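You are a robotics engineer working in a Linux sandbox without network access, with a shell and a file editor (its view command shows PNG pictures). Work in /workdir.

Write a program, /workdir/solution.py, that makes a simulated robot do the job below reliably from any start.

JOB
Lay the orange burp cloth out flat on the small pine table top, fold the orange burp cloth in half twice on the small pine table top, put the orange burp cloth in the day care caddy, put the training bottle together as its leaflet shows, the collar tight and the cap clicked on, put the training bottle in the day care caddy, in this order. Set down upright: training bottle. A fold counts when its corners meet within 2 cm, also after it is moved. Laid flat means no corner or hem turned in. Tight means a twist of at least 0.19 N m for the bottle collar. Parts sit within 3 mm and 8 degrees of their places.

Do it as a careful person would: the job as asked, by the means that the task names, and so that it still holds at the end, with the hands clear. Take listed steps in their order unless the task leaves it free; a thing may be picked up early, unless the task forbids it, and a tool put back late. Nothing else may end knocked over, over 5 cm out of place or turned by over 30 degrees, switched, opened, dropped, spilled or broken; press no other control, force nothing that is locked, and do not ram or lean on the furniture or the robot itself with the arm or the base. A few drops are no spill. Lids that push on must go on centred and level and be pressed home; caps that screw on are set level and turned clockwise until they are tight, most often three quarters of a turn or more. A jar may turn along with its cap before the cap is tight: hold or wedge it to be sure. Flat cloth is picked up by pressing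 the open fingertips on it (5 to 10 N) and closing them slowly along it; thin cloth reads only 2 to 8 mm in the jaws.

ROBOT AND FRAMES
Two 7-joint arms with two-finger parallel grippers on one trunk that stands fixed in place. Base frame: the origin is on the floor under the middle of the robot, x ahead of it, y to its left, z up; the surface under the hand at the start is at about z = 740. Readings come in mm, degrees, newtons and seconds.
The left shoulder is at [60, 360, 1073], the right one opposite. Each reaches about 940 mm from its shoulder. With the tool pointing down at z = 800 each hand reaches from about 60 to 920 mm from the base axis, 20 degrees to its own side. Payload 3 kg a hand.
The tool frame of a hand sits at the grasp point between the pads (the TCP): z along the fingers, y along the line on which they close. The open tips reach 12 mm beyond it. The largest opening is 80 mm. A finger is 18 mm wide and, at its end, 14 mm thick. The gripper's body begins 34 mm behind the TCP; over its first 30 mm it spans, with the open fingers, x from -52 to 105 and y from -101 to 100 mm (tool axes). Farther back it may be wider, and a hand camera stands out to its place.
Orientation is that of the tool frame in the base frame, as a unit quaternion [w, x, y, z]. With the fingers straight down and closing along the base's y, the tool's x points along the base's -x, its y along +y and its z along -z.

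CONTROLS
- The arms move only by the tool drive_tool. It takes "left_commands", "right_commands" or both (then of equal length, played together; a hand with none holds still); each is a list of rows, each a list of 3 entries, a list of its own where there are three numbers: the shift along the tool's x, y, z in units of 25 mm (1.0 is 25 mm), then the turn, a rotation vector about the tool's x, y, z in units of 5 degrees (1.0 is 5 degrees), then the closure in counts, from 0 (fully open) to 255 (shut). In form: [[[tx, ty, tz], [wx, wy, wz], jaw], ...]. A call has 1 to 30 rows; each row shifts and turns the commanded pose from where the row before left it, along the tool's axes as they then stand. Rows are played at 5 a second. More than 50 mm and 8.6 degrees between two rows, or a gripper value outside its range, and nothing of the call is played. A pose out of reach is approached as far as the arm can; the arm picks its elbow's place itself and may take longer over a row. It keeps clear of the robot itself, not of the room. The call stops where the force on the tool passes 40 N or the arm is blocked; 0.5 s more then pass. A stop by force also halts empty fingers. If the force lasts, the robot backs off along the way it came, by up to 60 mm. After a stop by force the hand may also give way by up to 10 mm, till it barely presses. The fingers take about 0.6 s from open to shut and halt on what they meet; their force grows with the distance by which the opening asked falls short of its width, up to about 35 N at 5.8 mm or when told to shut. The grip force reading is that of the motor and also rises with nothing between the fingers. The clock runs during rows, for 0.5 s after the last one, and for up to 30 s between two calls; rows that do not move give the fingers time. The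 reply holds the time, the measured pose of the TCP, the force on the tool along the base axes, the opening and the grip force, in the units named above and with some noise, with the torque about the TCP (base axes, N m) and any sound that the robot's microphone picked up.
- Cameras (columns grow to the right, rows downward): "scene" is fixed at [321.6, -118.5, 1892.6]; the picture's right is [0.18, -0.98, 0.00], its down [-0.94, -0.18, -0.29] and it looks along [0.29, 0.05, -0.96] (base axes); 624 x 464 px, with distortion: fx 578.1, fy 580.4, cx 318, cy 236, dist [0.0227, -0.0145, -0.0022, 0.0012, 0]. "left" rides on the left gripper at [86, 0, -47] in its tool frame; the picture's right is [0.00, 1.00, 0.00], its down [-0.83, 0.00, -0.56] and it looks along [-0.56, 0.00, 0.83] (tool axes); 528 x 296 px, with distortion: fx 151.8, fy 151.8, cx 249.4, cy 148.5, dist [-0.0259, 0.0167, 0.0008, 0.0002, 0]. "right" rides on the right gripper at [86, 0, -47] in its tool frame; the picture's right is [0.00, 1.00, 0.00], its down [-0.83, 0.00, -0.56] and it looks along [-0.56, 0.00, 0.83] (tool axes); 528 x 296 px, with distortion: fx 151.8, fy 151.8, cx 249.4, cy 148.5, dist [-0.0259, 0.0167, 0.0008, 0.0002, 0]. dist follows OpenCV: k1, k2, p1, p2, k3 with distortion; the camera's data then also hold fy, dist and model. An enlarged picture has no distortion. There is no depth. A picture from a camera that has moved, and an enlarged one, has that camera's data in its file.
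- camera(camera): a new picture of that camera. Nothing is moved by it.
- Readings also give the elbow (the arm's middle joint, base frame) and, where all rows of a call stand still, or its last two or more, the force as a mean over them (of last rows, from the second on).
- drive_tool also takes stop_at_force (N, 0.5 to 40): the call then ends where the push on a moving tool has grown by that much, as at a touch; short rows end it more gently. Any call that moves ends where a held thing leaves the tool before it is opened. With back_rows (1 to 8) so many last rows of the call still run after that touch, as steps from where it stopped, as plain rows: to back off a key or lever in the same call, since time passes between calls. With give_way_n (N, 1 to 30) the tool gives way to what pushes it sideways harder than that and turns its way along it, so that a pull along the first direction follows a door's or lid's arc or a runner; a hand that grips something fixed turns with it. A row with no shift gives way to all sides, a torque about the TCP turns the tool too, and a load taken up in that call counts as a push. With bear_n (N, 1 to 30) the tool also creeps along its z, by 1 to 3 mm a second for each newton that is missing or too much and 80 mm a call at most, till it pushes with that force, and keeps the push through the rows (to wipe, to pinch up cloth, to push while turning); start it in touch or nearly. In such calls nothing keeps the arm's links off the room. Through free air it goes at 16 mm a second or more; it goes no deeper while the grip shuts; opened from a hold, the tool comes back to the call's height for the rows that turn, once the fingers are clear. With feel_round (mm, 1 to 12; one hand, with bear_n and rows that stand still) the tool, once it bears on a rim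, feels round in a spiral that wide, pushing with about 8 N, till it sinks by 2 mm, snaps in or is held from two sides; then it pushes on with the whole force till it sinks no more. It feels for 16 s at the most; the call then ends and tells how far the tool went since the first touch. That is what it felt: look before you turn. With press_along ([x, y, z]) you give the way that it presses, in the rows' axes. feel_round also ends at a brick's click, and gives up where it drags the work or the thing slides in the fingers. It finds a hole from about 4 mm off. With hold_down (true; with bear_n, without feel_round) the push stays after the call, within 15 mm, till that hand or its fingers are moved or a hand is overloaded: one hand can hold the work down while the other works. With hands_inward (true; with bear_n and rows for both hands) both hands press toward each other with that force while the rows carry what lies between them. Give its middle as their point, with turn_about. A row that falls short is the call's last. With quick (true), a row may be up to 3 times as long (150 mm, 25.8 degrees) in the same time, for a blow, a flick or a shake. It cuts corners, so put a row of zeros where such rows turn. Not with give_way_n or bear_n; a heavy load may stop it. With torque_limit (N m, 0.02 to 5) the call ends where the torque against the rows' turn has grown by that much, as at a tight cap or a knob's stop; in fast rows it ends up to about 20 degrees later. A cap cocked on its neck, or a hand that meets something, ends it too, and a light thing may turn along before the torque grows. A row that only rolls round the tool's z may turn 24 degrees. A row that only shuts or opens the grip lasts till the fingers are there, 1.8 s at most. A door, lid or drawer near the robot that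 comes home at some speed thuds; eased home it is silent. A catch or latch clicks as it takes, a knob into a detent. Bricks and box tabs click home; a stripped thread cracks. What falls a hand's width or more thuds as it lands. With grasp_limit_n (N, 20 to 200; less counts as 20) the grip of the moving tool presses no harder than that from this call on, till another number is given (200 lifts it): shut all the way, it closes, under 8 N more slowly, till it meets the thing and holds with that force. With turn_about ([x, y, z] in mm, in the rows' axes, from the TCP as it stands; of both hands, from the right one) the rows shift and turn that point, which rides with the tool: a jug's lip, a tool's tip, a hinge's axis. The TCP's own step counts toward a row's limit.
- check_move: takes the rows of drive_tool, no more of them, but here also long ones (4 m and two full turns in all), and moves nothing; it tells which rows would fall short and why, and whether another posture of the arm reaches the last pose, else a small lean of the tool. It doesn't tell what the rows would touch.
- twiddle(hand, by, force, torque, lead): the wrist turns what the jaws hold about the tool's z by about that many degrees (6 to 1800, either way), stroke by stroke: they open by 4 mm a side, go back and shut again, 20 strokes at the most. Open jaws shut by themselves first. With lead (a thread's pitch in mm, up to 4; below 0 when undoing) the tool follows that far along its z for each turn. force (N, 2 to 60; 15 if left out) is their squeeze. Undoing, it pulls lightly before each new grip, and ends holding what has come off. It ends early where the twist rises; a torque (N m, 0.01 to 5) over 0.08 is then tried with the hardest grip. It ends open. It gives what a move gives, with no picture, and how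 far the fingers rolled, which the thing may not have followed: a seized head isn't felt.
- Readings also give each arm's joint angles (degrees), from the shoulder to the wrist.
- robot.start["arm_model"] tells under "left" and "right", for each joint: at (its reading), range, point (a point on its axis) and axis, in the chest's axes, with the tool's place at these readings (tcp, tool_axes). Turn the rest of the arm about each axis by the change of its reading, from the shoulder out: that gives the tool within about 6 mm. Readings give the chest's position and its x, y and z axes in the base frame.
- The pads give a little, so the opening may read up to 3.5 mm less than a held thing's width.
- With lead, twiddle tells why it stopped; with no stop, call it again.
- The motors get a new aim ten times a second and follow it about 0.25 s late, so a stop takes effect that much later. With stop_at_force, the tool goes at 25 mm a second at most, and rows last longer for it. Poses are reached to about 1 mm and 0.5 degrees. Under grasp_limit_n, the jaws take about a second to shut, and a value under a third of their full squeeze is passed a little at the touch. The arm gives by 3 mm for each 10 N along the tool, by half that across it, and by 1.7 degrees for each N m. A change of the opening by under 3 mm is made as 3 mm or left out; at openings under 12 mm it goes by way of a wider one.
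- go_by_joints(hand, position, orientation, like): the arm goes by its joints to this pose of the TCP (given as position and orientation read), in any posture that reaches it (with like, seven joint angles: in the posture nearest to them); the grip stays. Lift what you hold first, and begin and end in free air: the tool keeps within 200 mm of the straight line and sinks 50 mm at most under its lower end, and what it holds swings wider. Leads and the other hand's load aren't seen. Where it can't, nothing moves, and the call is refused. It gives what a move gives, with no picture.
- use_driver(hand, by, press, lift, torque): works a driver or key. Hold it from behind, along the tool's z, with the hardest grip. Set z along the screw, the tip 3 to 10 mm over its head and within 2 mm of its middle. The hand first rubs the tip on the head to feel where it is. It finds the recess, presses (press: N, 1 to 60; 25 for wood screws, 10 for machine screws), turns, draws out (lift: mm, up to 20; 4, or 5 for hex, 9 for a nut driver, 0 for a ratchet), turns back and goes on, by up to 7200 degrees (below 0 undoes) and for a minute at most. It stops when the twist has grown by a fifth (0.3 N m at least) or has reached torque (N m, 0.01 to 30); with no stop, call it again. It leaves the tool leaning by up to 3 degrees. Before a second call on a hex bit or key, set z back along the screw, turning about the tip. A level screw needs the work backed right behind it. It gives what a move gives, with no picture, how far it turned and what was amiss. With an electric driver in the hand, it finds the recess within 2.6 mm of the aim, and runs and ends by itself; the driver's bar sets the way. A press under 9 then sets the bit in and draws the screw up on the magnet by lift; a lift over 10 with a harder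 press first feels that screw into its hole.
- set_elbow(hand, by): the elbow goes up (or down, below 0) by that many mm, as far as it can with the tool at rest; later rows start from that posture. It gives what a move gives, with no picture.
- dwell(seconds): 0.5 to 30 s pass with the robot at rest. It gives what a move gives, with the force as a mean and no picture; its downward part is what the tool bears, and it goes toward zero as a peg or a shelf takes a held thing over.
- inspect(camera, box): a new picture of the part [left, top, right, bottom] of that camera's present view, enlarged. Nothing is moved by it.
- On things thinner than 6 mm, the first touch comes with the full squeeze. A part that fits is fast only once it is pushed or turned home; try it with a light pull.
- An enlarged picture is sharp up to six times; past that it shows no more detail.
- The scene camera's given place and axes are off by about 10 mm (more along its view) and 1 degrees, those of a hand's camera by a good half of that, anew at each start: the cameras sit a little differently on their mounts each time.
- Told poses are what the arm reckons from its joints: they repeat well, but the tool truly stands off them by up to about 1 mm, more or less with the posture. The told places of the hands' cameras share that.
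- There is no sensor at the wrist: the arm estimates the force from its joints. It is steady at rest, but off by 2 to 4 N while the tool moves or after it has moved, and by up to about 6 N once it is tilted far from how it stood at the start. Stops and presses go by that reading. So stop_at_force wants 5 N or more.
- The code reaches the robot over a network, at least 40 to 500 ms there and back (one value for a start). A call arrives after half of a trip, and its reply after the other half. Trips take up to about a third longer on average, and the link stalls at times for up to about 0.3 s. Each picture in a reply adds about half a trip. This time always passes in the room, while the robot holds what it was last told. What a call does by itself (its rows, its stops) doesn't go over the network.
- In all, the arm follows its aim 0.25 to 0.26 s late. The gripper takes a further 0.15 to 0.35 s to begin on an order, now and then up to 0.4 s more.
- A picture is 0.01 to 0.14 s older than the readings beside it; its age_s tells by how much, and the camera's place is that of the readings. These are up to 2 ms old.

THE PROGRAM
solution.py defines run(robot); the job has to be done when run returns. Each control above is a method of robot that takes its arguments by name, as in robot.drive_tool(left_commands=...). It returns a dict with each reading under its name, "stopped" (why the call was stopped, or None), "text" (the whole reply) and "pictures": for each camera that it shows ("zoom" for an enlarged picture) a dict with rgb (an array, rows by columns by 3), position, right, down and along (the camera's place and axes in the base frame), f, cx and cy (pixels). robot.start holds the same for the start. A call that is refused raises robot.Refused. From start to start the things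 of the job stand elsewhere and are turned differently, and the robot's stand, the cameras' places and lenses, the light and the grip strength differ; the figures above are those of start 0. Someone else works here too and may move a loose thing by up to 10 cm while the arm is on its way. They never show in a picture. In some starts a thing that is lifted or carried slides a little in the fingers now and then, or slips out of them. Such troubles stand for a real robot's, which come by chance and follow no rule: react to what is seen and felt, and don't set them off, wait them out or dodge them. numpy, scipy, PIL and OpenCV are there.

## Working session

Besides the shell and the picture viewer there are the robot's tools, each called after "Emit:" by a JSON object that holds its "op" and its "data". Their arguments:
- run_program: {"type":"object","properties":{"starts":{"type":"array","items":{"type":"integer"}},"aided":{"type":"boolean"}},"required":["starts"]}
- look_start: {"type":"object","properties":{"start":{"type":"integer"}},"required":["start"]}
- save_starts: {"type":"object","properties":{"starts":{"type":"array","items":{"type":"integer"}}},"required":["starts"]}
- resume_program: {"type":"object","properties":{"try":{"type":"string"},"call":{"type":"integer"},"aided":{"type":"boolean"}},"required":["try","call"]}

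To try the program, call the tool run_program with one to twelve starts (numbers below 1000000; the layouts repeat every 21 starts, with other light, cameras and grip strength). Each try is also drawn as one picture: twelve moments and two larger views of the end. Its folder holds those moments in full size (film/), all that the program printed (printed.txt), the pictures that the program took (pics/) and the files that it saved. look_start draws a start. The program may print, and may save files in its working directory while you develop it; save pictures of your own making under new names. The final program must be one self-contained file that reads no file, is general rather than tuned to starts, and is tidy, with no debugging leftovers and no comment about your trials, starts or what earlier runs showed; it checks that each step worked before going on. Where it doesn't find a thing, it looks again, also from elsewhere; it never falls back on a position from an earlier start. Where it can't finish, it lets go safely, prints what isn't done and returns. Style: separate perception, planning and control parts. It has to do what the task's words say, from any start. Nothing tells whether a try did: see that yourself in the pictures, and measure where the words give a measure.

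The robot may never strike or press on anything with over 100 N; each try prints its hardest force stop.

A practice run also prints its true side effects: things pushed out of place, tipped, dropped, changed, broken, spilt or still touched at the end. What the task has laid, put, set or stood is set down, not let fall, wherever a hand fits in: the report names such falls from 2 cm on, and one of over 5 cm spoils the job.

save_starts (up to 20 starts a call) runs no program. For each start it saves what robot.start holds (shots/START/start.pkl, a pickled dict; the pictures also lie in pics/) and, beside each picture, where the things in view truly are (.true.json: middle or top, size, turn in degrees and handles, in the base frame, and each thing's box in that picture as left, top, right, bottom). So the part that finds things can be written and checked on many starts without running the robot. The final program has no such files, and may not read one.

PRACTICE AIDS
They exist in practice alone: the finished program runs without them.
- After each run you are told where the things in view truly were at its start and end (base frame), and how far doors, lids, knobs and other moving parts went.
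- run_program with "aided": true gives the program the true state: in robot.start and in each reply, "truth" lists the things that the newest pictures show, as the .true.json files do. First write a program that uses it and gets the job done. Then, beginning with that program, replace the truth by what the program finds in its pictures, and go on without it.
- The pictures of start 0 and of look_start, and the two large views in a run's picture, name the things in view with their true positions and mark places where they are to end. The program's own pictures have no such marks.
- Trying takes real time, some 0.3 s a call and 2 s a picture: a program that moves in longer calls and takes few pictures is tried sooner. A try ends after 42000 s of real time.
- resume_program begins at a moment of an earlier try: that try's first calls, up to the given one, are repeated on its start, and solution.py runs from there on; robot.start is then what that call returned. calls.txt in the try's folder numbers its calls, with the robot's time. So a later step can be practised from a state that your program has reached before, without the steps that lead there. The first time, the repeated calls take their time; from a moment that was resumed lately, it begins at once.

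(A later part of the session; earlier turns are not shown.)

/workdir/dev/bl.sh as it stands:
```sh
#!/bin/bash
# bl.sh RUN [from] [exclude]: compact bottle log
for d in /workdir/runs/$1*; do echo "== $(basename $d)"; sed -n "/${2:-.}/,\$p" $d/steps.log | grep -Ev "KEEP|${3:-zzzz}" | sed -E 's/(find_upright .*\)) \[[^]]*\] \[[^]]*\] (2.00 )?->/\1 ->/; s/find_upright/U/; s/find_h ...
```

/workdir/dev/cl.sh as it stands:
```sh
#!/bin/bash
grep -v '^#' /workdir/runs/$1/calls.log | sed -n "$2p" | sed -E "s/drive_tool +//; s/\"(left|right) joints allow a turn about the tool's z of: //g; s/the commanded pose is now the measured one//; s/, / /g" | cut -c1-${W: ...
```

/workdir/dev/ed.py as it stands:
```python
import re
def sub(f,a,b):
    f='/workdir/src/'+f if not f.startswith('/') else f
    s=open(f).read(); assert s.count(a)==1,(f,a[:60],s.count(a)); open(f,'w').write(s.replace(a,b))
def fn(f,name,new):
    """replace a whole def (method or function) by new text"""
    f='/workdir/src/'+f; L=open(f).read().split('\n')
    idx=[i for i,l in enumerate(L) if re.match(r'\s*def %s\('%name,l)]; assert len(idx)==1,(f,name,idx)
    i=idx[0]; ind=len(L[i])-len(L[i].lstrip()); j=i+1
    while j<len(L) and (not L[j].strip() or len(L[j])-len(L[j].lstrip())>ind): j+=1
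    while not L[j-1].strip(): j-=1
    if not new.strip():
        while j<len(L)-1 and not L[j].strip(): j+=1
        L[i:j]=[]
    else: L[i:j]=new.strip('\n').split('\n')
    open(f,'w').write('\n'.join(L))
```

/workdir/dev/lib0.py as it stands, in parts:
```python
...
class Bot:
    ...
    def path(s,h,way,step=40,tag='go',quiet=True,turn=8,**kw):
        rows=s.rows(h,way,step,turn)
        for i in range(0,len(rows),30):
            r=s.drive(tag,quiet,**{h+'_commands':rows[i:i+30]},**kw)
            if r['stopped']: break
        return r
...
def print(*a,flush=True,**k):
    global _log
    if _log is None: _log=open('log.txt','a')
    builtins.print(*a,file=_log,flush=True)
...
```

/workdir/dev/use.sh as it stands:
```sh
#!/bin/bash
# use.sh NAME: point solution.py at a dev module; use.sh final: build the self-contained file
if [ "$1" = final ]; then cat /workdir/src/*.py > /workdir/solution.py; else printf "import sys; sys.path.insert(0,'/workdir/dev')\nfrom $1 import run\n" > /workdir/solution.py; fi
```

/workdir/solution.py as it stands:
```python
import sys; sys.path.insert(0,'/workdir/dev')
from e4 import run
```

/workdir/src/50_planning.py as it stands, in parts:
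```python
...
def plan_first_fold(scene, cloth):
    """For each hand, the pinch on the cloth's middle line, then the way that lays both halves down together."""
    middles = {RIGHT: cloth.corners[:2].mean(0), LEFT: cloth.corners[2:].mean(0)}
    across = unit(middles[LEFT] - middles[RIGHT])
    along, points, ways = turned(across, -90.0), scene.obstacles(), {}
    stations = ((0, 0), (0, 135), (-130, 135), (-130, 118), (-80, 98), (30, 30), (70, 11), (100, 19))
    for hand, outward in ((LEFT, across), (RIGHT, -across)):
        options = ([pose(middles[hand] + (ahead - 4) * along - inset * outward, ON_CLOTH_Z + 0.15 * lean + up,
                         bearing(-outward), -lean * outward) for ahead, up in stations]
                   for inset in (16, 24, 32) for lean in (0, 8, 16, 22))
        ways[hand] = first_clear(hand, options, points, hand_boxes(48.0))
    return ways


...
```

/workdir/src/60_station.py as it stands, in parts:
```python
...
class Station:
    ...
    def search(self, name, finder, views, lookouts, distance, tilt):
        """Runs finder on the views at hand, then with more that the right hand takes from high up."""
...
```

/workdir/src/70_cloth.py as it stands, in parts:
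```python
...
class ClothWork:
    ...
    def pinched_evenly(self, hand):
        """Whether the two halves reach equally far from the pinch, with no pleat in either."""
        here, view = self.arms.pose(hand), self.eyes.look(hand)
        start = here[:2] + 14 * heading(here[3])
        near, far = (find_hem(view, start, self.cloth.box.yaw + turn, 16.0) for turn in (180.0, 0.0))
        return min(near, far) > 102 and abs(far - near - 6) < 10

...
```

```bash
cd /workdir; for f in runs/005_start19/printed.txt runs/014_start15/log.txt runs/021_start15/log.txt runs/075_start4/log.txt runs/083_start0/calls.log runs/083_start17/calls.log; do echo $f; grep -i -m2 "someone\|slid in\|left the tool" $f | cut -c1-330; done; grep -h -m3 -i "slip\|dropped" runs/09*/steps.log runs/100*/steps.log | head
```

```text
runs/005_start19/printed.txt
[46.4 /81] go left p=[493.1, 342.0, 807.2] F=[-0.2, 0.0, 0.7] T=[0.1, -0.09, -0.11] w=25.0 g=0.1 ['stopped in row 2 (left hand): the held thing left the tool; the commanded pose is now the measured one']
runs/014_start15/log.txt
[146.3/255] multi right [719.8, -212.7, 753.8] F=[-1.4, 1.4, 0.1] w=7.6 g=0.0 ['stopped in row 8 (right hand): the held thing left the tool; the comma']
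runs/021_start15/log.txt
[69.2/24] multi right [635.7, -62.3, 754.0] F=[-0.9, -1.5, 3.3] w=34.2 g=0.3 ['stopped in row 3 (right hand): the held thing left the tool; the comma']
runs/075_start4/log.txt
[12.3/10] grip left [842.2, 303.3, 830.7] F=[1.3, 0.4, 0.1] w=41.4 g=19.6 ['stopped in row 3 (left hand): the held thing left the tool; the comman']
[95.7/95] go left [460.6, 49.8, 943.0] F=[0.8, 0.4, -0.4] w=0.0 g=21.6 ['heard: thud', 'stopped in row 7 (left hand): the held thing left the tool; the comman']
runs/083_start0/calls.log
41 63.4 drive_tool {'grasp_limit_n': 20} l[3] [589.8, 117.3, 830.2] F[-0.9, 0.1, -0.5] Tz0.07 w41.5 g12.7 ["left joints allow a turn about the tool's z of: [180.0, -220.0]", 'stopped in row 1 (left hand): the held thing left the tool; the commanded pose i']
runs/083_start17/calls.log
50 66.0 drive_tool {'grasp_limit_n': 20} l[3] [623.4, 212.2, 830.7] F[-0.6, -0.2, 3.0] Tz0.02 w41.9 g20.1 ["left joints allow a turn about the tool's z of: [170.0, -230.0]", 'stopped in row 2 (left hand): the held thing left the tool; the commanded pose i']
376 ! offset_in_hand nipple the nipple slipped out of the hand
376 ! bring_over_bottle nipple -86.82 the nipple slipped out of the hand
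398 ! find_dropped left nipple the nipple was not found standing on the table
91 find_dropped left nipple -> None
```

```bash
cd /workdir; grep -l "find_dropped" runs/09*/steps.log runs/100*/steps.log; dev/bl.sh 100_start220 . | sed -n '/^[6-9][0-9] /p' | head -30; dev/cl.sh 100_start220 76,86
```

```text
runs/093_start0/steps.log
runs/094_start0/steps.log
61 clear_cloth_zone -> None
65 C 0.583 Box[419.3 -60.7][360.7 244.1]-15.0 [[331,-158],[563,-215],[507,40],[276,95]] TRUE [[327,-161,741],[565,-220,746],[512,46,741],[271,100,742]
66 C 0.592 Box[419.3 -59.8][362.7 248. ]-14.6 [[329,-157],[564,-218],[510,44],[273,99]] TRUE [[327,-161,741],[565,-220,746],[512,46,741],[271,100,742]
77 press 0 -> True
89 C 0.963 Box[534.5 -59.8][276.3 375.1]-0.5 [[403,-246],[664,-248],[674,119],[398,123]] TRUE [[401,-250,741],[666,-251,741],[675,121,741],[395,124,74
99 press 0 -> True
76 113.2 {'stop_at_force': 5.0} r[20] [348.9 -136.3 755.7] F[1.0 0.4 0.9] Tz-0.13 w0.0 g31.5 E[221 -267 1341] [[210.0 -210.0]" "stopped in row 10 (right hand): the force on the tool changed by as much as was asked; the commanded pose now lies on the row's li"]
77 115.7 {'stop_at_force': 5.0} l[18] [492.1 22.7 753.9] F[1.3 -0.1 1.3] Tz-0.02 w0.0 g34.3 E[272 236 1287] [[240.0 -30.0]" "stopped in row 9 (left hand): the force on the tool changed by as much as was asked; the commanded pose now lies on the row's line"]
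78 116.8 {'bear_n': 5} l[2] [491.9 22.8 753.6] F[1.1 -0.8 5.3] Tz-0.03 w0.0 g33.4 E[272 236 1287] r[2] [348.4 -137.2 755.2] F[0.2 1.5 15.7] Tz-0.17 w0.0 g31.5 E[222 -267 1341] [[240.0 -40.0]" [210.0 -210.0]"]
79 123.5 {'bear_n': 5} l[30] [650.9 96.1 753.6] F[-1.9 -1.4 5.5] Tz-0.1 w0.0 g34.1 E[330 275 1235] r[30] [416.3 -224.3 755.6] F[0.8 2.8 7.2] Tz-0.2 w0.0 g31.7 E[240 -302 1339] [[220.0 -170.0]" [220.0 -190.0]"]
80 124.4 {'bear_n': 5} l[1] [656.2 99.4 753.7] F[-1.0 -0.6 4.4] Tz-0.05 w0.0 g33.9 E[331 276 1234] r[1] [419.3 -227.7 755.6] F[1.9 2.5 4.0] Tz-0.24 w0.0 g31.2 E[241 -303 1339] [[220.0 -170.0]" [220.0 -190.0]"]
81 125.5 l[2] [656.2 99.8 761.7] F[2.0 0.4 -0.7] Tz-0.12 w0.0 g33.4 E[328 278 1238] r[2] [419.1 -228.2 765.2] F[-0.2 0.7 1.0] Tz-0.25 w0.0 g30.9 E[231 -306 1345] [[220.0 -170.0]" [220.0 -190.0]"]
82 126.8 l[3] [656.1 99.2 850.9] F[1.9 -1.2 -0.2] Tz-0.05 w0.0 g33.6 E[297 290 1286] r[3] [419.7 -226.6 851.8] F[0.9 0.6 -1.1] Tz-0.21 w0.0 g31.6 E[148 -325 1386] [[220.0 -170.0]" [160.0 -160.0]"]
83 128.7 l[6] [655.3 100.3 1089.6] F[2.4 -0.1 -0.5] Tz-0.04 w0.0 g34.5 E[226 306 1348] [[210.0 -140.0]"]
84 131.5 l[10] [399.0 379.1 1089.8] F[0.9 -0.8 0.2] Tz0.02 w0.0 g33.9 E[-75 369 1370] [[170.0 -270.0]"]
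85 132.4 l[1] [400.8 380.5 1090.3] F[0.9 -1.9 0.1] Tz0.03 w0.0 g34.1 E[-73 369 1370] [[170.0 -270.0]"]
86 134.1 r[5] [419.9 -226.7 1043.7] F[2.3 -0.3 0.1] Tz-0.28 w79.8 g0.0 E[8 -360 1395] [[240.0 -160.0]"]
```

```bash
cd /workdir; python - <<'E'
import sys; sys.path.insert(0,'/workdir/dev')
from ed import *
sub('50_planning.py',"for hand, outward in ((LEFT, across), (RIGHT, -across)):","for hand, outward, short in ((LEFT, across, 7.0), (RIGHT, -across, 5.0)):")
sub('50_planning.py',"(ahead - 4) * along","(ahead - short) * along")
sub('70_cloth.py',"abs(far - near - 6) < 10","abs(far - near - 11) < 10")
E
grep -h -E "find_hem .* 16.00" runs/100*/steps.log | awk '{print $NF}' | paste - - - - ; dev/use.sh whole; cat > dev/folds.sh <<'E'
#!/bin/bash
# fold statistics: true corners after fold 1, fold 2 and packing
for d in /workdir/runs/$1*; do python3 - $d <<'P'
import sys,re,json,numpy as np
L=open(sys.argv[1]+'/steps.log').read().split('\n'); out=[]; last=None; hems=[]; pulls=0; edge=0
for l in L:
    m=re.search(r'TRUE (\S+) top',l)
    if m: last=np.array(json.loads(m.group(1)))[:,:2]; area=l.split('-> ')[1].split()[0]
    if 'find_hem' in l and ' 16.00' in l: hems.append(float(l.split()[-1]))
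    if 'press 0' in l: pulls+=1
    if 'press 78' in l: edge+=1
    if 'KEEP flat' in l: out.append(f'pulls {pulls} area {area}')
    if 'KEEP fold1' in l: out.append('hem%s f1 R%+d L%+d'%([int(b-a) for a,b in zip(hems[::2],hems[1::2])],last[1,0]-last[0,0],last[2,0]-last[3,0]))
    g=lambda:int(max(np.linalg.norm(last[i]-last[j]) for i in range(4) for j in range(i)))
    if 'KEEP fold2' in l: out.append('slides %d f2 %s g%d'%(edge,str((last[1:]-last[0]).tolist()).replace(' ',''),g())); edge=0
    if 'KEEP packed' in l: out.append('slides %d packed g%d'%(edge,g()))
print(sys.argv[1].split('/')[-1],*out)
P
done
E
chmod +x dev/folds.sh; dev/folds.sh 100
```

```text
112.94	123.00	112.19	120.03
113.56	118.23	112.75	120.62
113.28	120.16	113.77	120.17
111.27	123.03	112.23	118.03
100_start212 pulls 2 area 0.975 hem[10, 7] f1 R+1 L+10 slides 4 f2 [[0,0],[-9,15],[-10,4]] g17
100_start215 pulls 1 area 0.970 hem[4, 7] f1 R+4 L+6 slides 3 f2 [[1,3],[3,11],[6,3]] g11 slides 1 packed g13
100_start218
100_start220 pulls 2 area 0.973 hem[6, 6] f1 R+2 L+5 slides 3 f2 [[1,1],[2,12],[3,5]] g12 slides 2 packed g13
100_start228
100_start230 pulls 2 area 0.980 hem[11, 5] f1 R+3 L+9 slides 5 f2 [[1,1],[-3,14],[-1,5]] g14 slides 2 packed g14
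```

Emit:
{"op": "run_program", "data": {"starts": [228,218,211,213,214,216,217,219], "aided": true}}

```text
start 228: the program ran to its end; ended at 502 s after 268 calls; force stops 3, the hardest at 66 N; side effects: none; picture: runs/103_start228/film.png
truly, at the start (base frame, mm): orange burp cloth middle [413.0, -72.0, 751.0], its own corners [[318.0, -171.0, 741.0], [557.0, -235.0, 745.0], [509.0, 31.0, 741.0], [269.0, 91.0, 742.0]], 60% lying open; small pine table top top [610.0, -82.0, 740.0], turned 90.0 degrees; day caddy top [470.0, -395.0, 744.0], turned -90.0 degrees; training bottle middle [541.0, 211.0, 789.0], turned -7.0 degrees; name band middle [765.0, 264.0, 749.0], turned -86.0 degrees; handle ring middle [308.0, 289.0, 757.0], turned 73.0 degrees; air vent middle [415.0, 147.0, 751.0], turned 150.0 degrees; bottle nipple middle [642.0, 163.0, 758.0], turned -101.0 degrees; bottle collar middle [315.0, 158.0, 752.0], turned -32.0 degrees; travel cap middle [793.0, 166.0, 761.0], turned 102.0 degrees; day care caddy middle [470.0, -395.0, 770.0], turned -90.0 degrees; chocolate chip blondie middle [510.0, 483.0, 754.0], turned -93.0 degrees; bottle leaflet middle [794.0, -157.0, 873.0], turned -96.0 degrees; lemon bar middle [400.0, 483.0, 754.0], turned -89.0 degrees; small baking sheet middle [455.0, 520.0, 746.0], turned -90.0 degrees; raspberry bar middle [510.0, 558.0, 754.0], turned -91.0 degrees
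truly, at the end (base frame, mm): orange burp cloth middle [437.0, -106.0, 743.0], its own corners [[625.0, -171.0, 741.0], [624.0, -136.0, 741.0], [253.0, -162.0, 741.0], [254.0, -168.0, 741.0]], 51% lying open; small pine table top top [610.0, -82.0, 740.0], turned 90.0 degrees; training bottle middle [537.0, 270.0, 789.0], turned -11.0 degrees; name band middle [765.0, 264.0, 749.0], turned -86.0 degrees; handle ring middle [308.0, 289.0, 757.0], turned 73.0 degrees; air vent middle [417.0, 171.0, 751.0], turned 143.0 degrees; bottle nipple middle [642.0, 163.0, 758.0], turned -101.0 degrees; bottle collar middle [427.0, 340.0, 752.0], turned 13.0 degrees; travel cap middle [793.0, 166.0, 761.0], turned 102.0 degrees; day care caddy middle [470.0, -395.0, 770.0], turned -90.0 degrees; lemon bar middle [400.0, 483.0, 754.0], turned -89.0 degrees; bottle leaflet middle [794.0, -157.0, 873.0], turned -96.0 degrees; chocolate chip blondie middle [510.0, 483.0, 754.0], turned -93.0 degrees; small baking sheet middle [455.0, 520.0, 746.0], turned -90.0 degrees; raspberry bar middle [510.0, 558.0, 754.0], turned -91.0 degrees
Stopped: a hand did not get where it was sent (stopped in row 2 (right hand): the arm was blocked; the commanded pose is now the measured one).
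Not done: fold the cloth in half twice; put the cloth in the caddy; put the bottle together; put the bottle in the caddy.

start 218: the program ran to its end; ended at 45 s after 29 calls; force stops 0; side effects: none; picture: runs/103_start218/film.png
truly, at the start (base frame, mm): orange burp cloth middle [720.0, -158.0, 751.0], its own corners [[638.0, -267.0, 741.0], [879.0, -307.0, 746.0], [805.0, -46.0, 741.0], [561.0, -10.0, 742.0]], 60% lying open; small pine table top top [810.0, -133.0, 740.0], turned 90.0 degrees; day caddy top [670.0, -445.0, 744.0], turned -90.0 degrees; training bottle middle [792.0, 252.0, 789.0], turned -177.0 degrees; name band middle [716.0, 108.0, 749.0], turned 138.0 degrees; handle ring middle [508.0, 159.0, 757.0], turned -93.0 degrees; air vent middle [554.0, 281.0, 751.0], turned 30.0 degrees; bottle nipple middle [613.0, 128.0, 758.0], turned 6.0 degrees; bottle collar middle [646.0, 210.0, 752.0], turned -45.0 degrees; travel cap middle [815.0, 132.0, 761.0], turned 134.0 degrees; day care caddy middle [670.0, -445.0, 770.0], turned -90.0 degrees; lemon bar middle [600.0, 432.0, 754.0], turned -89.0 degrees; chocolate chip blondie middle [710.0, 432.0, 754.0], turned -93.0 degrees; bottle leaflet middle [995.0, -149.0, 873.0], turned -94.0 degrees; small baking sheet middle [655.0, 470.0, 746.0], turned -90.0 degrees
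truly, at the end (base frame, mm): orange burp cloth middle [720.0, -158.0, 751.0], its own corners [[638.0, -267.0, 741.0], [879.0, -307.0, 746.0], [805.0, -46.0, 741.0], [561.0, -10.0, 742.0]], 60% lying open; small pine table top top [810.0, -133.0, 740.0], turned 90.0 degrees; day caddy top [670.0, -445.0, 744.0], turned -90.0 degrees; training bottle middle [792.0, 252.0, 789.0], turned -177.0 degrees; name band middle [716.0, 108.0, 749.0], turned 138.0 degrees; handle ring middle [508.0, 159.0, 757.0], turned -93.0 degrees; air vent middle [554.0, 281.0, 751.0], turned 30.0 degrees; bottle nipple middle [613.0, 128.0, 758.0], turned 6.0 degrees; bottle collar middle [646.0, 210.0, 752.0], turned -45.0 degrees; travel cap middle [815.0, 132.0, 761.0], turned 134.0 degrees; lemon bar middle [600.0, 432.0, 754.0], turned -89.0 degrees; fudge brownie middle [600.0, 507.0, 754.0], turned -87.0 degrees; day care caddy middle [670.0, -445.0, 770.0], turned -90.0 degrees; small baking sheet middle [655.0, 470.0, 746.0], turned -90.0 degrees
Stopped: a hand did not get where it was sent (stopped in row 14 (right hand): the arm was blocked; the commanded pose is now the measured one).
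Not done: lay the cloth out flat; fold the cloth in half twice; put the cloth in the caddy; put the bottle together; put the bottle in the caddy.

start 211: the program ran to its end; ended at 47 s after 29 calls; force stops 0; side effects: none; picture: runs/103_start211/film.png
truly, at the start (base frame, mm): orange burp cloth middle [664.0, -87.0, 751.0], its own corners [[559.0, -176.0, 741.0], [785.0, -268.0, 745.0], [772.0, 3.0, 741.0], [542.0, 93.0, 742.0]], 60% lying open; small pine table top top [760.0, -83.0, 740.0], turned 90.0 degrees; day caddy top [620.0, -395.0, 744.0], turned -90.0 degrees; training bottle middle [644.0, 123.0, 789.0], turned -90.0 degrees; name band middle [821.0, 211.0, 749.0], turned -139.0 degrees; handle ring middle [440.0, 296.0, 757.0], turned -94.0 degrees; air vent middle [556.0, 186.0, 751.0], turned -126.0 degrees; bottle nipple middle [464.0, 176.0, 758.0], turned -54.0 degrees; bottle collar middle [561.0, 299.0, 752.0], turned -146.0 degrees; travel cap middle [712.0, 296.0, 761.0], turned -85.0 degrees; day care caddy middle [620.0, -395.0, 770.0], turned -90.0 degrees; lemon bar middle [550.0, 483.0, 754.0], turned -89.0 degrees; chocolate chip blondie middle [660.0, 483.0, 754.0], turned -93.0 degrees
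truly, at the end (base frame, mm): orange burp cloth middle [664.0, -87.0, 751.0], its own corners [[559.0, -176.0, 741.0], [785.0, -268.0, 745.0], [772.0, 3.0, 741.0], [542.0, 93.0, 742.0]], 60% lying open; small pine table top top [760.0, -83.0, 740.0], turned 90.0 degrees; day caddy top [620.0, -395.0, 744.0], turned -90.0 degrees; training bottle middle [644.0, 123.0, 789.0], turned -90.0 degrees; name band middle [821.0, 211.0, 749.0], turned -139.0 degrees; handle ring middle [440.0, 296.0, 757.0], turned -94.0 degrees; air vent middle [556.0, 186.0, 751.0], turned -126.0 degrees; bottle nipple middle [464.0, 176.0, 758.0], turned -54.0 degrees; bottle collar middle [561.0, 299.0, 752.0], turned -146.0 degrees; travel cap middle [712.0, 296.0, 761.0], turned -85.0 degrees; lemon bar middle [550.0, 483.0, 754.0], turned -89.0 degrees; day care caddy middle [620.0, -395.0, 770.0], turned -90.0 degrees; fudge brownie middle [550.0, 558.0, 754.0], turned -87.0 degrees; small baking sheet middle [605.0, 520.0, 746.0], turned -90.0 degrees; chocolate chip blondie middle [660.0, 483.0, 754.0], turned -93.0 degrees
Stopped: a hand did not get where it was sent (stopped in row 11 (right hand): the arm was blocked; the commanded pose is now the measured one).
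Not done: lay the cloth out flat; fold the cloth in half twice; put the cloth in the caddy; put the bottle together; put the bottle in the caddy.

start 213: the program ran to its end; ended at 47 s after 30 calls; force stops 0; side effects: none; picture: runs/103_start213/film.png
truly, at the start (base frame, mm): orange burp cloth middle [606.0, -146.0, 751.0], its own corners [[528.0, -259.0, 741.0], [770.0, -288.0, 746.0], [686.0, -30.0, 741.0], [441.0, -4.0, 742.0]], 60% lying open; small pine table top top [710.0, -132.0, 740.0], turned 90.0 degrees; day caddy top [570.0, -445.0, 744.0], turned -90.0 degrees; training bottle middle [756.0, 320.0, 789.0], turned 176.0 degrees; name band middle [693.0, 62.0, 749.0], turned -1.0 degrees; handle ring middle [422.0, 106.0, 757.0], turned 21.0 degrees; air vent middle [541.0, 259.0, 751.0], turned 96.0 degrees; bottle nipple middle [579.0, 53.0, 758.0], turned 32.0 degrees; bottle collar middle [608.0, 164.0, 752.0], turned 122.0 degrees; travel cap middle [701.0, 217.0, 761.0], turned -115.0 degrees; day care caddy middle [570.0, -445.0, 770.0], turned -90.0 degrees; chocolate chip blondie middle [610.0, 433.0, 754.0], turned -93.0 degrees; lemon bar middle [500.0, 433.0, 754.0], turned -89.0 degrees; small baking sheet middle [555.0, 470.0, 746.0], turned -90.0 degrees; bottle leaflet middle [930.0, -114.0, 873.0], turned -83.0 degrees
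truly, at the end (base frame, mm): orange burp cloth middle [606.0, -146.0, 751.0], its own corners [[528.0, -259.0, 741.0], [770.0, -288.0, 746.0], [686.0, -30.0, 741.0], [441.0, -4.0, 742.0]], 60% lying open; small pine table top top [710.0, -132.0, 740.0], turned 90.0 degrees; day caddy top [570.0, -445.0, 744.0], turned -90.0 degrees; training bottle middle [756.0, 320.0, 789.0], turned 176.0 degrees; name band middle [693.0, 62.0, 749.0], turned -1.0 degrees; handle ring middle [422.0, 106.0, 757.0], turned 21.0 degrees; air vent middle [541.0, 259.0, 751.0], turned 96.0 degrees; bottle nipple middle [579.0, 53.0, 758.0], turned 32.0 degrees; bottle collar middle [608.0, 164.0, 752.0], turned 122.0 degrees; travel cap middle [701.0, 217.0, 761.0], turned -115.0 degrees; lemon bar middle [500.0, 433.0, 754.0], turned -89.0 degrees; fudge brownie middle [500.0, 508.0, 754.0], turned -87.0 degrees; day care caddy middle [570.0, -445.0, 770.0], turned -90.0 degrees; small baking sheet middle [555.0, 470.0, 746.0], turned -90.0 degrees; chocolate chip blondie middle [610.0, 433.0, 754.0], turned -93.0 degrees; raspberry bar middle [610.0, 508.0, 754.0], turned -91.0 degrees
Stopped: a hand did not get where it was sent (stopped in row 10 (right hand): the arm was blocked (forearm on something outside); the commanded pose is now the measured one).
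Not done: lay the cloth out flat; fold the cloth in half twice; put the cloth in the caddy; put the bottle together; put the bottle in the caddy.

start 214: the program ran to its end; ended at 49 s after 29 calls; force stops 0; side effects: none; picture: runs/103_start214/film.png
truly, at the start (base frame, mm): orange burp cloth middle [623.0, -40.0, 751.0], its own corners [[555.0, -160.0, 741.0], [800.0, -166.0, 746.0], [693.0, 82.0, 741.0], [446.0, 86.0, 742.0]], 61% lying open; small pine table top top [760.0, -32.0, 740.0], turned 90.0 degrees; day caddy top [620.0, -345.0, 744.0], turned -90.0 degrees; training bottle middle [842.0, 304.0, 789.0], turned -81.0 degrees; name band middle [763.0, 166.0, 749.0], turned 35.0 degrees; handle ring middle [642.0, 328.0, 757.0], turned -68.0 degrees; air vent middle [482.0, 307.0, 751.0], turned 101.0 degrees; bottle nipple middle [440.0, 165.0, 758.0], turned -83.0 degrees; bottle collar middle [658.0, 170.0, 752.0], turned 126.0 degrees; travel cap middle [746.0, 332.0, 761.0], turned -84.0 degrees; day care caddy middle [620.0, -345.0, 770.0], turned -90.0 degrees
truly, at the end (base frame, mm): orange burp cloth middle [623.0, -40.0, 751.0], its own corners [[555.0, -160.0, 741.0], [800.0, -166.0, 746.0], [693.0, 82.0, 741.0], [446.0, 86.0, 742.0]], 61% lying open; small pine table top top [760.0, -32.0, 740.0], turned 90.0 degrees; day caddy top [620.0, -345.0, 744.0], turned -90.0 degrees; training bottle middle [842.0, 304.0, 789.0], turned -81.0 degrees; name band middle [763.0, 166.0, 749.0], turned 35.0 degrees; handle ring middle [642.0, 328.0, 757.0], turned -68.0 degrees; air vent middle [482.0, 307.0, 751.0], turned 101.0 degrees; bottle nipple middle [440.0, 165.0, 758.0], turned -83.0 degrees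; bottle collar middle [658.0, 170.0, 752.0], turned 126.0 degrees; travel cap middle [746.0, 332.0, 761.0], turned -84.0 degrees; day care caddy middle [620.0, -345.0, 770.0], turned -90.0 degrees; lemon bar middle [550.0, 533.0, 754.0], turned -89.0 degrees; fudge brownie middle [550.0, 608.0, 754.0], turned -87.0 degrees
Stopped: a hand did not get where it was sent (stopped in row 8 (right hand): the arm was blocked (forearm on something outside); the commanded pose is now the measured one).
Not done: lay the cloth out flat; fold the cloth in half twice; put the cloth in the caddy; put the bottle together; put the bottle in the caddy.

start 216: the program ran to its end; ended at 44 s after 29 calls; force stops 0; side effects: none; picture: runs/103_start216/film.png
truly, at the start (base frame, mm): orange burp cloth middle [548.0, -111.0, 751.0], its own corners [[453.0, -210.0, 741.0], [689.0, -277.0, 746.0], [645.0, -9.0, 741.0], [406.0, 54.0, 742.0]], 60% lying open; small pine table top top [710.0, -82.0, 740.0], turned 90.0 degrees; day caddy top [570.0, -395.0, 744.0], turned -90.0 degrees; training bottle middle [638.0, 298.0, 789.0], turned 152.0 degrees; name band middle [759.0, 211.0, 749.0], turned 62.0 degrees; handle ring middle [455.0, 172.0, 757.0], turned 56.0 degrees; air vent middle [477.0, 317.0, 751.0], turned 66.0 degrees; bottle nipple middle [637.0, 177.0, 758.0], turned 46.0 degrees; bottle collar middle [741.0, 377.0, 752.0], turned 99.0 degrees; travel cap middle [741.0, 84.0, 761.0], turned -97.0 degrees; chocolate chip blondie middle [610.0, 483.0, 754.0], turned -93.0 degrees; lemon bar middle [500.0, 483.0, 754.0], turned -89.0 degrees; small baking sheet middle [555.0, 520.0, 746.0], turned -90.0 degrees; day care caddy middle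 [570.0, -395.0, 770.0], turned -90.0 degrees; raspberry bar middle [610.0, 558.0, 754.0], turned -91.0 degrees; fudge brownie middle [500.0, 558.0, 754.0], turned -87.0 degrees
truly, at the end (base frame, mm): orange burp cloth middle [548.0, -111.0, 751.0], its own corners [[453.0, -210.0, 741.0], [689.0, -277.0, 746.0], [645.0, -9.0, 741.0], [406.0, 54.0, 742.0]], 60% lying open; small pine table top top [710.0, -82.0, 740.0], turned 90.0 degrees; day caddy top [570.0, -395.0, 744.0], turned -90.0 degrees; training bottle middle [638.0, 298.0, 789.0], turned 152.0 degrees; name band middle [759.0, 211.0, 749.0], turned 62.0 degrees; handle ring middle [455.0, 172.0, 757.0], turned 56.0 degrees; air vent middle [477.0, 317.0, 751.0], turned 66.0 degrees; bottle nipple middle [637.0, 177.0, 758.0], turned 46.0 degrees; bottle collar middle [741.0, 377.0, 752.0], turned 99.0 degrees; travel cap middle [741.0, 84.0, 761.0], turned -97.0 degrees; lemon bar middle [500.0, 483.0, 754.0], turned -89.0 degrees; day care caddy middle [570.0, -395.0, 770.0], turned -90.0 degrees; fudge brownie middle [500.0, 558.0, 754.0], turned -87.0 degrees; small baking sheet middle [555.0, 520.0, 746.0], turned -90.0 degrees; chocolate chip blondie middle [610.0, 483.0, 754.0], turned -93.0 degrees; raspberry bar middle [610.0, 558.0, 754.0], turned -91.0 degrees
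Stopped: a hand did not get where it was sent (stopped in row 8 (right hand): the arm was blocked (forearm on something outside); the commanded pose is now the measured one).
Not done: lay the cloth out flat; fold the cloth in half twice; put the cloth in the caddy; put the bottle together; put the bottle in the caddy.

start 217: the program ran to its end; ended at 46 s after 29 calls; force stops 0; side effects: pressed on back doorway with the arm or base; picture: runs/103_start217/film.png
truly, at the start (base frame, mm): orange burp cloth middle [543.0, -96.0, 751.0], its own corners [[462.0, -207.0, 741.0], [704.0, -242.0, 746.0], [626.0, 17.0, 741.0], [382.0, 50.0, 742.0]], 60% lying open; small pine table top top [710.0, -82.0, 740.0], turned 90.0 degrees; day caddy top [570.0, -395.0, 744.0], turned -90.0 degrees; training bottle middle [619.0, 233.0, 789.0], turned -97.0 degrees; name band middle [771.0, 39.0, 749.0], turned 101.0 degrees; handle ring middle [464.0, 280.0, 757.0], turned 34.0 degrees; air vent middle [587.0, 312.0, 751.0], turned -27.0 degrees; bottle nipple middle [442.0, 156.0, 758.0], turned -13.0 degrees; bottle collar middle [780.0, 288.0, 752.0], turned -25.0 degrees; travel cap middle [682.0, 316.0, 761.0], turned 10.0 degrees; chocolate chip blondie middle [610.0, 483.0, 754.0], turned -93.0 degrees; day care caddy middle [570.0, -395.0, 770.0], turned -90.0 degrees; lemon bar middle [500.0, 483.0, 754.0], turned -89.0 degrees; small baking sheet middle [555.0, 520.0, 746.0], turned -90.0 degrees; raspberry bar middle [610.0, 558.0, 754.0], turned -91.0 degrees; bottle leaflet middle [941.0, -113.0, 873.0], turned -92.0 degrees
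truly, at the end (base frame, mm): orange burp cloth middle [543.0, -96.0, 751.0], its own corners [[462.0, -207.0, 741.0], [704.0, -242.0, 746.0], [626.0, 17.0, 741.0], [382.0, 50.0, 742.0]], 60% lying open; small pine table top top [710.0, -82.0, 740.0], turned 90.0 degrees; day caddy top [570.0, -395.0, 744.0], turned -90.0 degrees; training bottle middle [619.0, 233.0, 789.0], turned -97.0 degrees; name band middle [771.0, 39.0, 749.0], turned 101.0 degrees; handle ring middle [464.0, 280.0, 757.0], turned 34.0 degrees; air vent middle [587.0, 312.0, 751.0], turned -27.0 degrees; bottle nipple middle [442.0, 156.0, 758.0], turned -13.0 degrees; bottle collar middle [780.0, 288.0, 752.0], turned -25.0 degrees; travel cap middle [682.0, 316.0, 761.0], turned 10.0 degrees; day care caddy middle [570.0, -395.0, 770.0], turned -90.0 degrees; lemon bar middle [500.0, 483.0, 754.0], turned -89.0 degrees; fudge brownie middle [500.0, 558.0, 754.0], turned -87.0 degrees; small baking sheet middle [555.0, 520.0, 746.0], turned -90.0 degrees; chocolate chip blondie middle [610.0, 483.0, 754.0], turned -93.0 degrees; raspberry bar middle [610.0, 558.0, 754.0], turned -91.0 degrees
Stopped: a hand did not get where it was sent (stopped in row 8 (right hand): the arm was blocked (forearm on something outside); the commanded pose is now the measured one).
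Not done: lay the cloth out flat; fold the cloth in half twice; put the cloth in the caddy; put the bottle together; put the bottle in the caddy.

start 219: the program ran to its end; ended at 48 s after 30 calls; force stops 0; side effects: none; picture: runs/103_start219/film.png
truly, at the start (base frame, mm): orange burp cloth middle [661.0, -59.0, 751.0], its own corners [[574.0, -165.0, 741.0], [816.0, -212.0, 746.0], [749.0, 51.0, 741.0], [506.0, 93.0, 742.0]], 60% lying open; small pine table top top [760.0, -33.0, 740.0], turned 90.0 degrees; day caddy top [620.0, -345.0, 744.0], turned -90.0 degrees; training bottle middle [651.0, 219.0, 789.0], turned -147.0 degrees; name band middle [780.0, 233.0, 749.0], turned 75.0 degrees; handle ring middle [484.0, 297.0, 757.0], turned 98.0 degrees; air vent middle [543.0, 183.0, 751.0], turned 139.0 degrees; bottle nipple middle [569.0, 342.0, 758.0], turned -83.0 degrees; bottle collar middle [667.0, 343.0, 752.0], turned -113.0 degrees; travel cap middle [862.0, 368.0, 761.0], turned 97.0 degrees; day care caddy middle [620.0, -345.0, 770.0], turned -90.0 degrees; bottle leaflet middle [953.0, -88.0, 873.0], turned -101.0 degrees; lemon bar middle [550.0, 532.0, 754.0], turned -89.0 degrees
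truly, at the end (base frame, mm): orange burp cloth middle [661.0, -59.0, 751.0], its own corners [[574.0, -165.0, 741.0], [816.0, -212.0, 746.0], [749.0, 51.0, 741.0], [506.0, 93.0, 742.0]], 60% lying open; small pine table top top [760.0, -33.0, 740.0], turned 90.0 degrees; day caddy top [620.0, -345.0, 744.0], turned -90.0 degrees; training bottle middle [651.0, 219.0, 789.0], turned -147.0 degrees; name band middle [780.0, 233.0, 749.0], turned 75.0 degrees; handle ring middle [484.0, 297.0, 757.0], turned 98.0 degrees; air vent middle [543.0, 183.0, 751.0], turned 139.0 degrees; bottle nipple middle [569.0, 342.0, 758.0], turned -83.0 degrees; bottle collar middle [667.0, 343.0, 752.0], turned -113.0 degrees; travel cap middle [862.0, 368.0, 761.0], turned 97.0 degrees; day care caddy middle [620.0, -345.0, 770.0], turned -90.0 degrees; lemon bar middle [550.0, 532.0, 754.0], turned -89.0 degrees; fudge brownie middle [550.0, 608.0, 754.0], turned -87.0 degrees; small baking sheet middle [605.0, 570.0, 746.0], turned -90.0 degrees
Stopped: a hand did not get where it was sent (stopped in row 8 (right hand): the arm was blocked (forearm on something outside); the commanded pose is now the measured one).
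Not done: lay the cloth out flat; fold the cloth in half twice; put the cloth in the caddy; put the bottle together; put the bottle in the caddy.
```

```bash
cd /workdir; for s in 217 218; do W=230 dev/cl.sh 103_start$s 16,23 | grep -v camera; done; echo; grep -n -E "go_by|leant|blocked|passed|force on the tool p" runs/103_start228/calls.log | cut -d: -f2- | sed -E "s/drive_tool +//; s/\"(left|right) joints allow a turn about the tool's z of: //g; s/, / /g"| cut -c1-260; dev/folds.sh 103_start228
```

```text
17 26.4 go_by_joints {'hand': 'right'} r[0] [566.3 -82.1 1083.2] F[0.6 -0.1 0.7] Tz-0.01 w80.0 g0.1 E[108 -212 1360] 
18 28.7 r[8] [611.7 -380.4 1083.7] F[0.4 1.2 1.0] Tz0.13 w80.0 g0.0 E[233 -255 1328] [[160.0 -200.0]"]
19 29.6 r[1] [612.4 -380.5 1053.8] F[-1.1 1.5 0.6] Tz0.29 w80.0 g0.0 E[236 -250 1324] [[160.0 -200.0]"]
21 30.7 r[1] [612.6 -380.0 1089.8] F[-0.6 0.2 0.6] Tz0.27 w80.0 g0.1 E[231 -254 1330] [[160.0 -200.0]"]
22 33.6 r[14] [530.2 -349.4 1088.0] F[0.0 -0.4 1.1] Tz0.2 w80.0 g0.1 E[113 -435 1386] [[150.0 -220.0]" 'the right forearm leant on something up to 178 N' 'hardest press of base trunk or arm so far: 175 N' 'stopped in row 8 (right 
23 34.7 l[2] [400.8 380.3 1100.9] F[1.2 -0.2 -1.9] Tz-0.13 w80.0 g0.1 E[-75 416 1365] [[170.0 -270.0]" 'hardest press of base trunk or arm so far: 175 N']
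17 26.1 go_by_joints {'hand': 'right'} r[0] [665.3 -132.0 1082.1] F[-1.3 -0.7 -1.1] Tz-0.04 w80.1 g0.0 E[192 -196 1323] 
18 28.5 r[8] [709.7 -418.9 1081.1] F[-0.6 1.1 -0.2] Tz-0.05 w80.1 g0.1 E[331 -308 1247] [[150.0 -200.0]"]
19 29.4 r[1] [710.1 -421.5 1054.7] F[-0.2 0.5 0.5] Tz-0.03 w80.1 g0.1 E[331 -301 1246] [[150.0 -200.0]"]
21 30.6 r[1] [710.1 -420.8 1089.5] F[1.0 0.0 -1.4] Tz0.04 w80.1 g0.1 E[331 -311 1249] [[150.0 -200.0]"]
22 34.8 r[14] [465.8 -334.7 1089.9] F[-1.2 -0.2 -0.4] Tz-0.08 w80.1 g0.0 E[33 -505 1364] [[190.0 -190.0]" 'the right forearm leant on something up to 40 N' 'hardest press of base trunk or arm so far: 35 N' 'stopped in row 14 (righ
23 36.0 l[2] [400.0 379.5 1099.6] F[-0.1 -0.9 -1.7] Tz-0.12 w80.1 g0.0 E[-75 422 1363] [[170.0 -270.0]" 'hardest press of base trunk or arm so far: 35 N']

17 29.8 go_by_joints {'hand': 'right'} r[0] [526.8 -82.1 1082.1] F[-1.6 -0.9 -0.2] Tz0.12 w80.0 g0.0 E[77 -225 1370] 
21 36.2 go_by_joints {'hand': 'right'} r[0] [541.9 -380.1 1053.0] F[0.8 -0.7 -0.4] Tz0.01 w80.0 g0.0 E[174 -251 1358] 
94 161.5 {'bear_n': 5} l[26] [488.2 7.5 753.8] F[-0.7 0.0 1.1] Tz-0.17 w0.0 g32.1 E[278 238 1282] r[26] [339.6 -149.7 755.4] F[-2.7 -0.1 11.9] Tz0.16 w0.0 g32.3 E[65 -130 1305] [[150.0 -60.0]" [210.0 -180.0]" 'stopped in row 2 (right hand): the force on the to
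141 252.3 {'bear_n': 5} l[2] [613.5 96.9 754.0] F[-0.5 0.2 0.2] Tz-0.06 w0.0 g32.3 E[326 298 1252] r[2] [375.0 -217.2 755.8] F[-0.3 0.9 0.0] Tz0.07 w0.0 g30.9 E[134 -161 1320] [[180.0 -220.0]" [220.0 -180.0]" 'stopped in row 1 (right hand): the force on the to
161 292.0 {'bear_n': 5} l[2] [614.0 97.6 753.8] F[-2.3 -0.7 1.2] Tz-0.31 w0.0 g32.6 E[327 301 1251] r[2] [376.7 -218.7 756.1] F[0.3 -0.3 -0.6] Tz0.14 w0.0 g32.8 E[150 -178 1329] [[180.0 -220.0]" [220.0 -180.0]" 'stopped in row 2 (right hand): the force on the 
196 364.3 go_by_joints {'hand': 'right'} r[0] [565.2 -83.3 1106.5] F[0.1 -1.2 -2.3] Tz-0.16 w79.9 g0.1 E[173 -190 1328] 
234 441.4 l[10] [370.0 110.9 887.2] F[-1.9 -0.9 0.3] Tz-0.35 w1.9 g41.9 E[86 302 1393] r[10] [370.9 -226.6 890.3] F[-0.6 -1.0 -1.0] Tz0.09 w1.9 g41.8 E[144 -476 1365] [[150.0 -210.0]" [150.0 -200.0]" 'the right forearm leant on something up to 30 N' 'stopped i
235 442.7 l[2] [354.1 110.1 871.0] F[-0.8 -0.4 -0.4] Tz-0.14 w1.9 g42.3 E[92 302 1393] r[2] [355.7 -227.9 873.5] F[0.8 -0.8 0.1] Tz0.11 w1.9 g41.9 E[145 -466 1370] [[150.0 -210.0]" [150.0 -200.0]" 'the right forearm leant on something up to 19 N']
250 470.2 go_by_joints {'hand': 'right'} r[0] [564.9 -53.9 1004.4] F[0.7 0.7 -1.8] Tz-0.2 w79.4 g0.1 E[298 -373 1295] 
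260 491.5 {'bear_n': 5} r[6] [432.6 -106.0 753.5] F[-0.6 0.7 -0.6] Tz0.08 w77.5 g0.1 E[331 -482 1207] [[130.0 -200.0]" 'the right forearm leant on something up to 15 N' 'stopped in row 6 (right hand): the arm was blocked (forearm on something outside); the com
261 492.9 r[2] [431.8 -103.9 761.6] F[-0.6 -0.2 -0.4] Tz-0.05 w77.5 g0.1 E[328 -484 1212] [[130.0 -200.0]" 'the right forearm leant on something up to 37 N' 'stopped in row 2 (right hand): the arm was blocked; the commanded pose is now the measured one']
262 494.2 r[3] [430.4 -102.6 764.8] F[-1.5 -0.3 -0.8] Tz0.03 w77.5 g0.0 E[328 -483 1213] [[130.0 -200.0]" 'the right forearm leant on something up to 29 N' 'stopped in row 2 (right hand): the arm was blocked; the commanded pose is now the measured one']
263 495.3 r[5] [429.1 -101.4 766.5] F[0.1 -0.5 -1.7] Tz-0.03 w77.5 g0.2 E[326 -483 1215] [[130.0 -200.0]" 'the right forearm leant on something up to 28 N' 'stopped in row 2 (right hand): the arm was blocked; the commanded pose is now the measured one']
# ! turn_to_edge 90.00 a hand did not get where it was sent (stopped in row 2 (right hand): the arm was blocked; the commanded pose is now the measured one)
# ! fold_again a hand did not get where it was sent (stopped in row 2 (right hand): the arm was blocked; the commanded pose is now the measured one)
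266 499.1 r[2] [428.3 -100.2 775.1] F[-1.3 0.3 -0.9] Tz-0.15 w77.5 g0.0 E[324 -485 1220] [[130.0 -200.0]" 'the right forearm leant on something up to 29 N' 'stopped in row 2 (right hand): the arm was blocked; the commanded pose is now the measured one']
267 500.3 r[7] [428.1 -99.2 777.9] F[0.0 0.4 -0.3] Tz-0.04 w77.5 g0.1 E[323 -485 1221] [[130.0 -200.0]" 'the right forearm leant on something up to 31 N' 'stopped in row 2 (right hand): the arm was blocked; the commanded pose is now the measured one']
268 501.4 r[8] [426.7 -98.9 779.4] F[0.7 0.7 -1.0] Tz0.05 w77.5 g0.0 E[322 -484 1222] [[130.0 -200.0]" 'the right forearm leant on something up to 18 N' 'stopped in row 2 (right hand): the arm was blocked; the commanded pose is now the measured one']
103_start228 pulls 4 area 0.967 pulls 5 area 0.983 hem[20, 8, 6] f1 R+35 L+5
```

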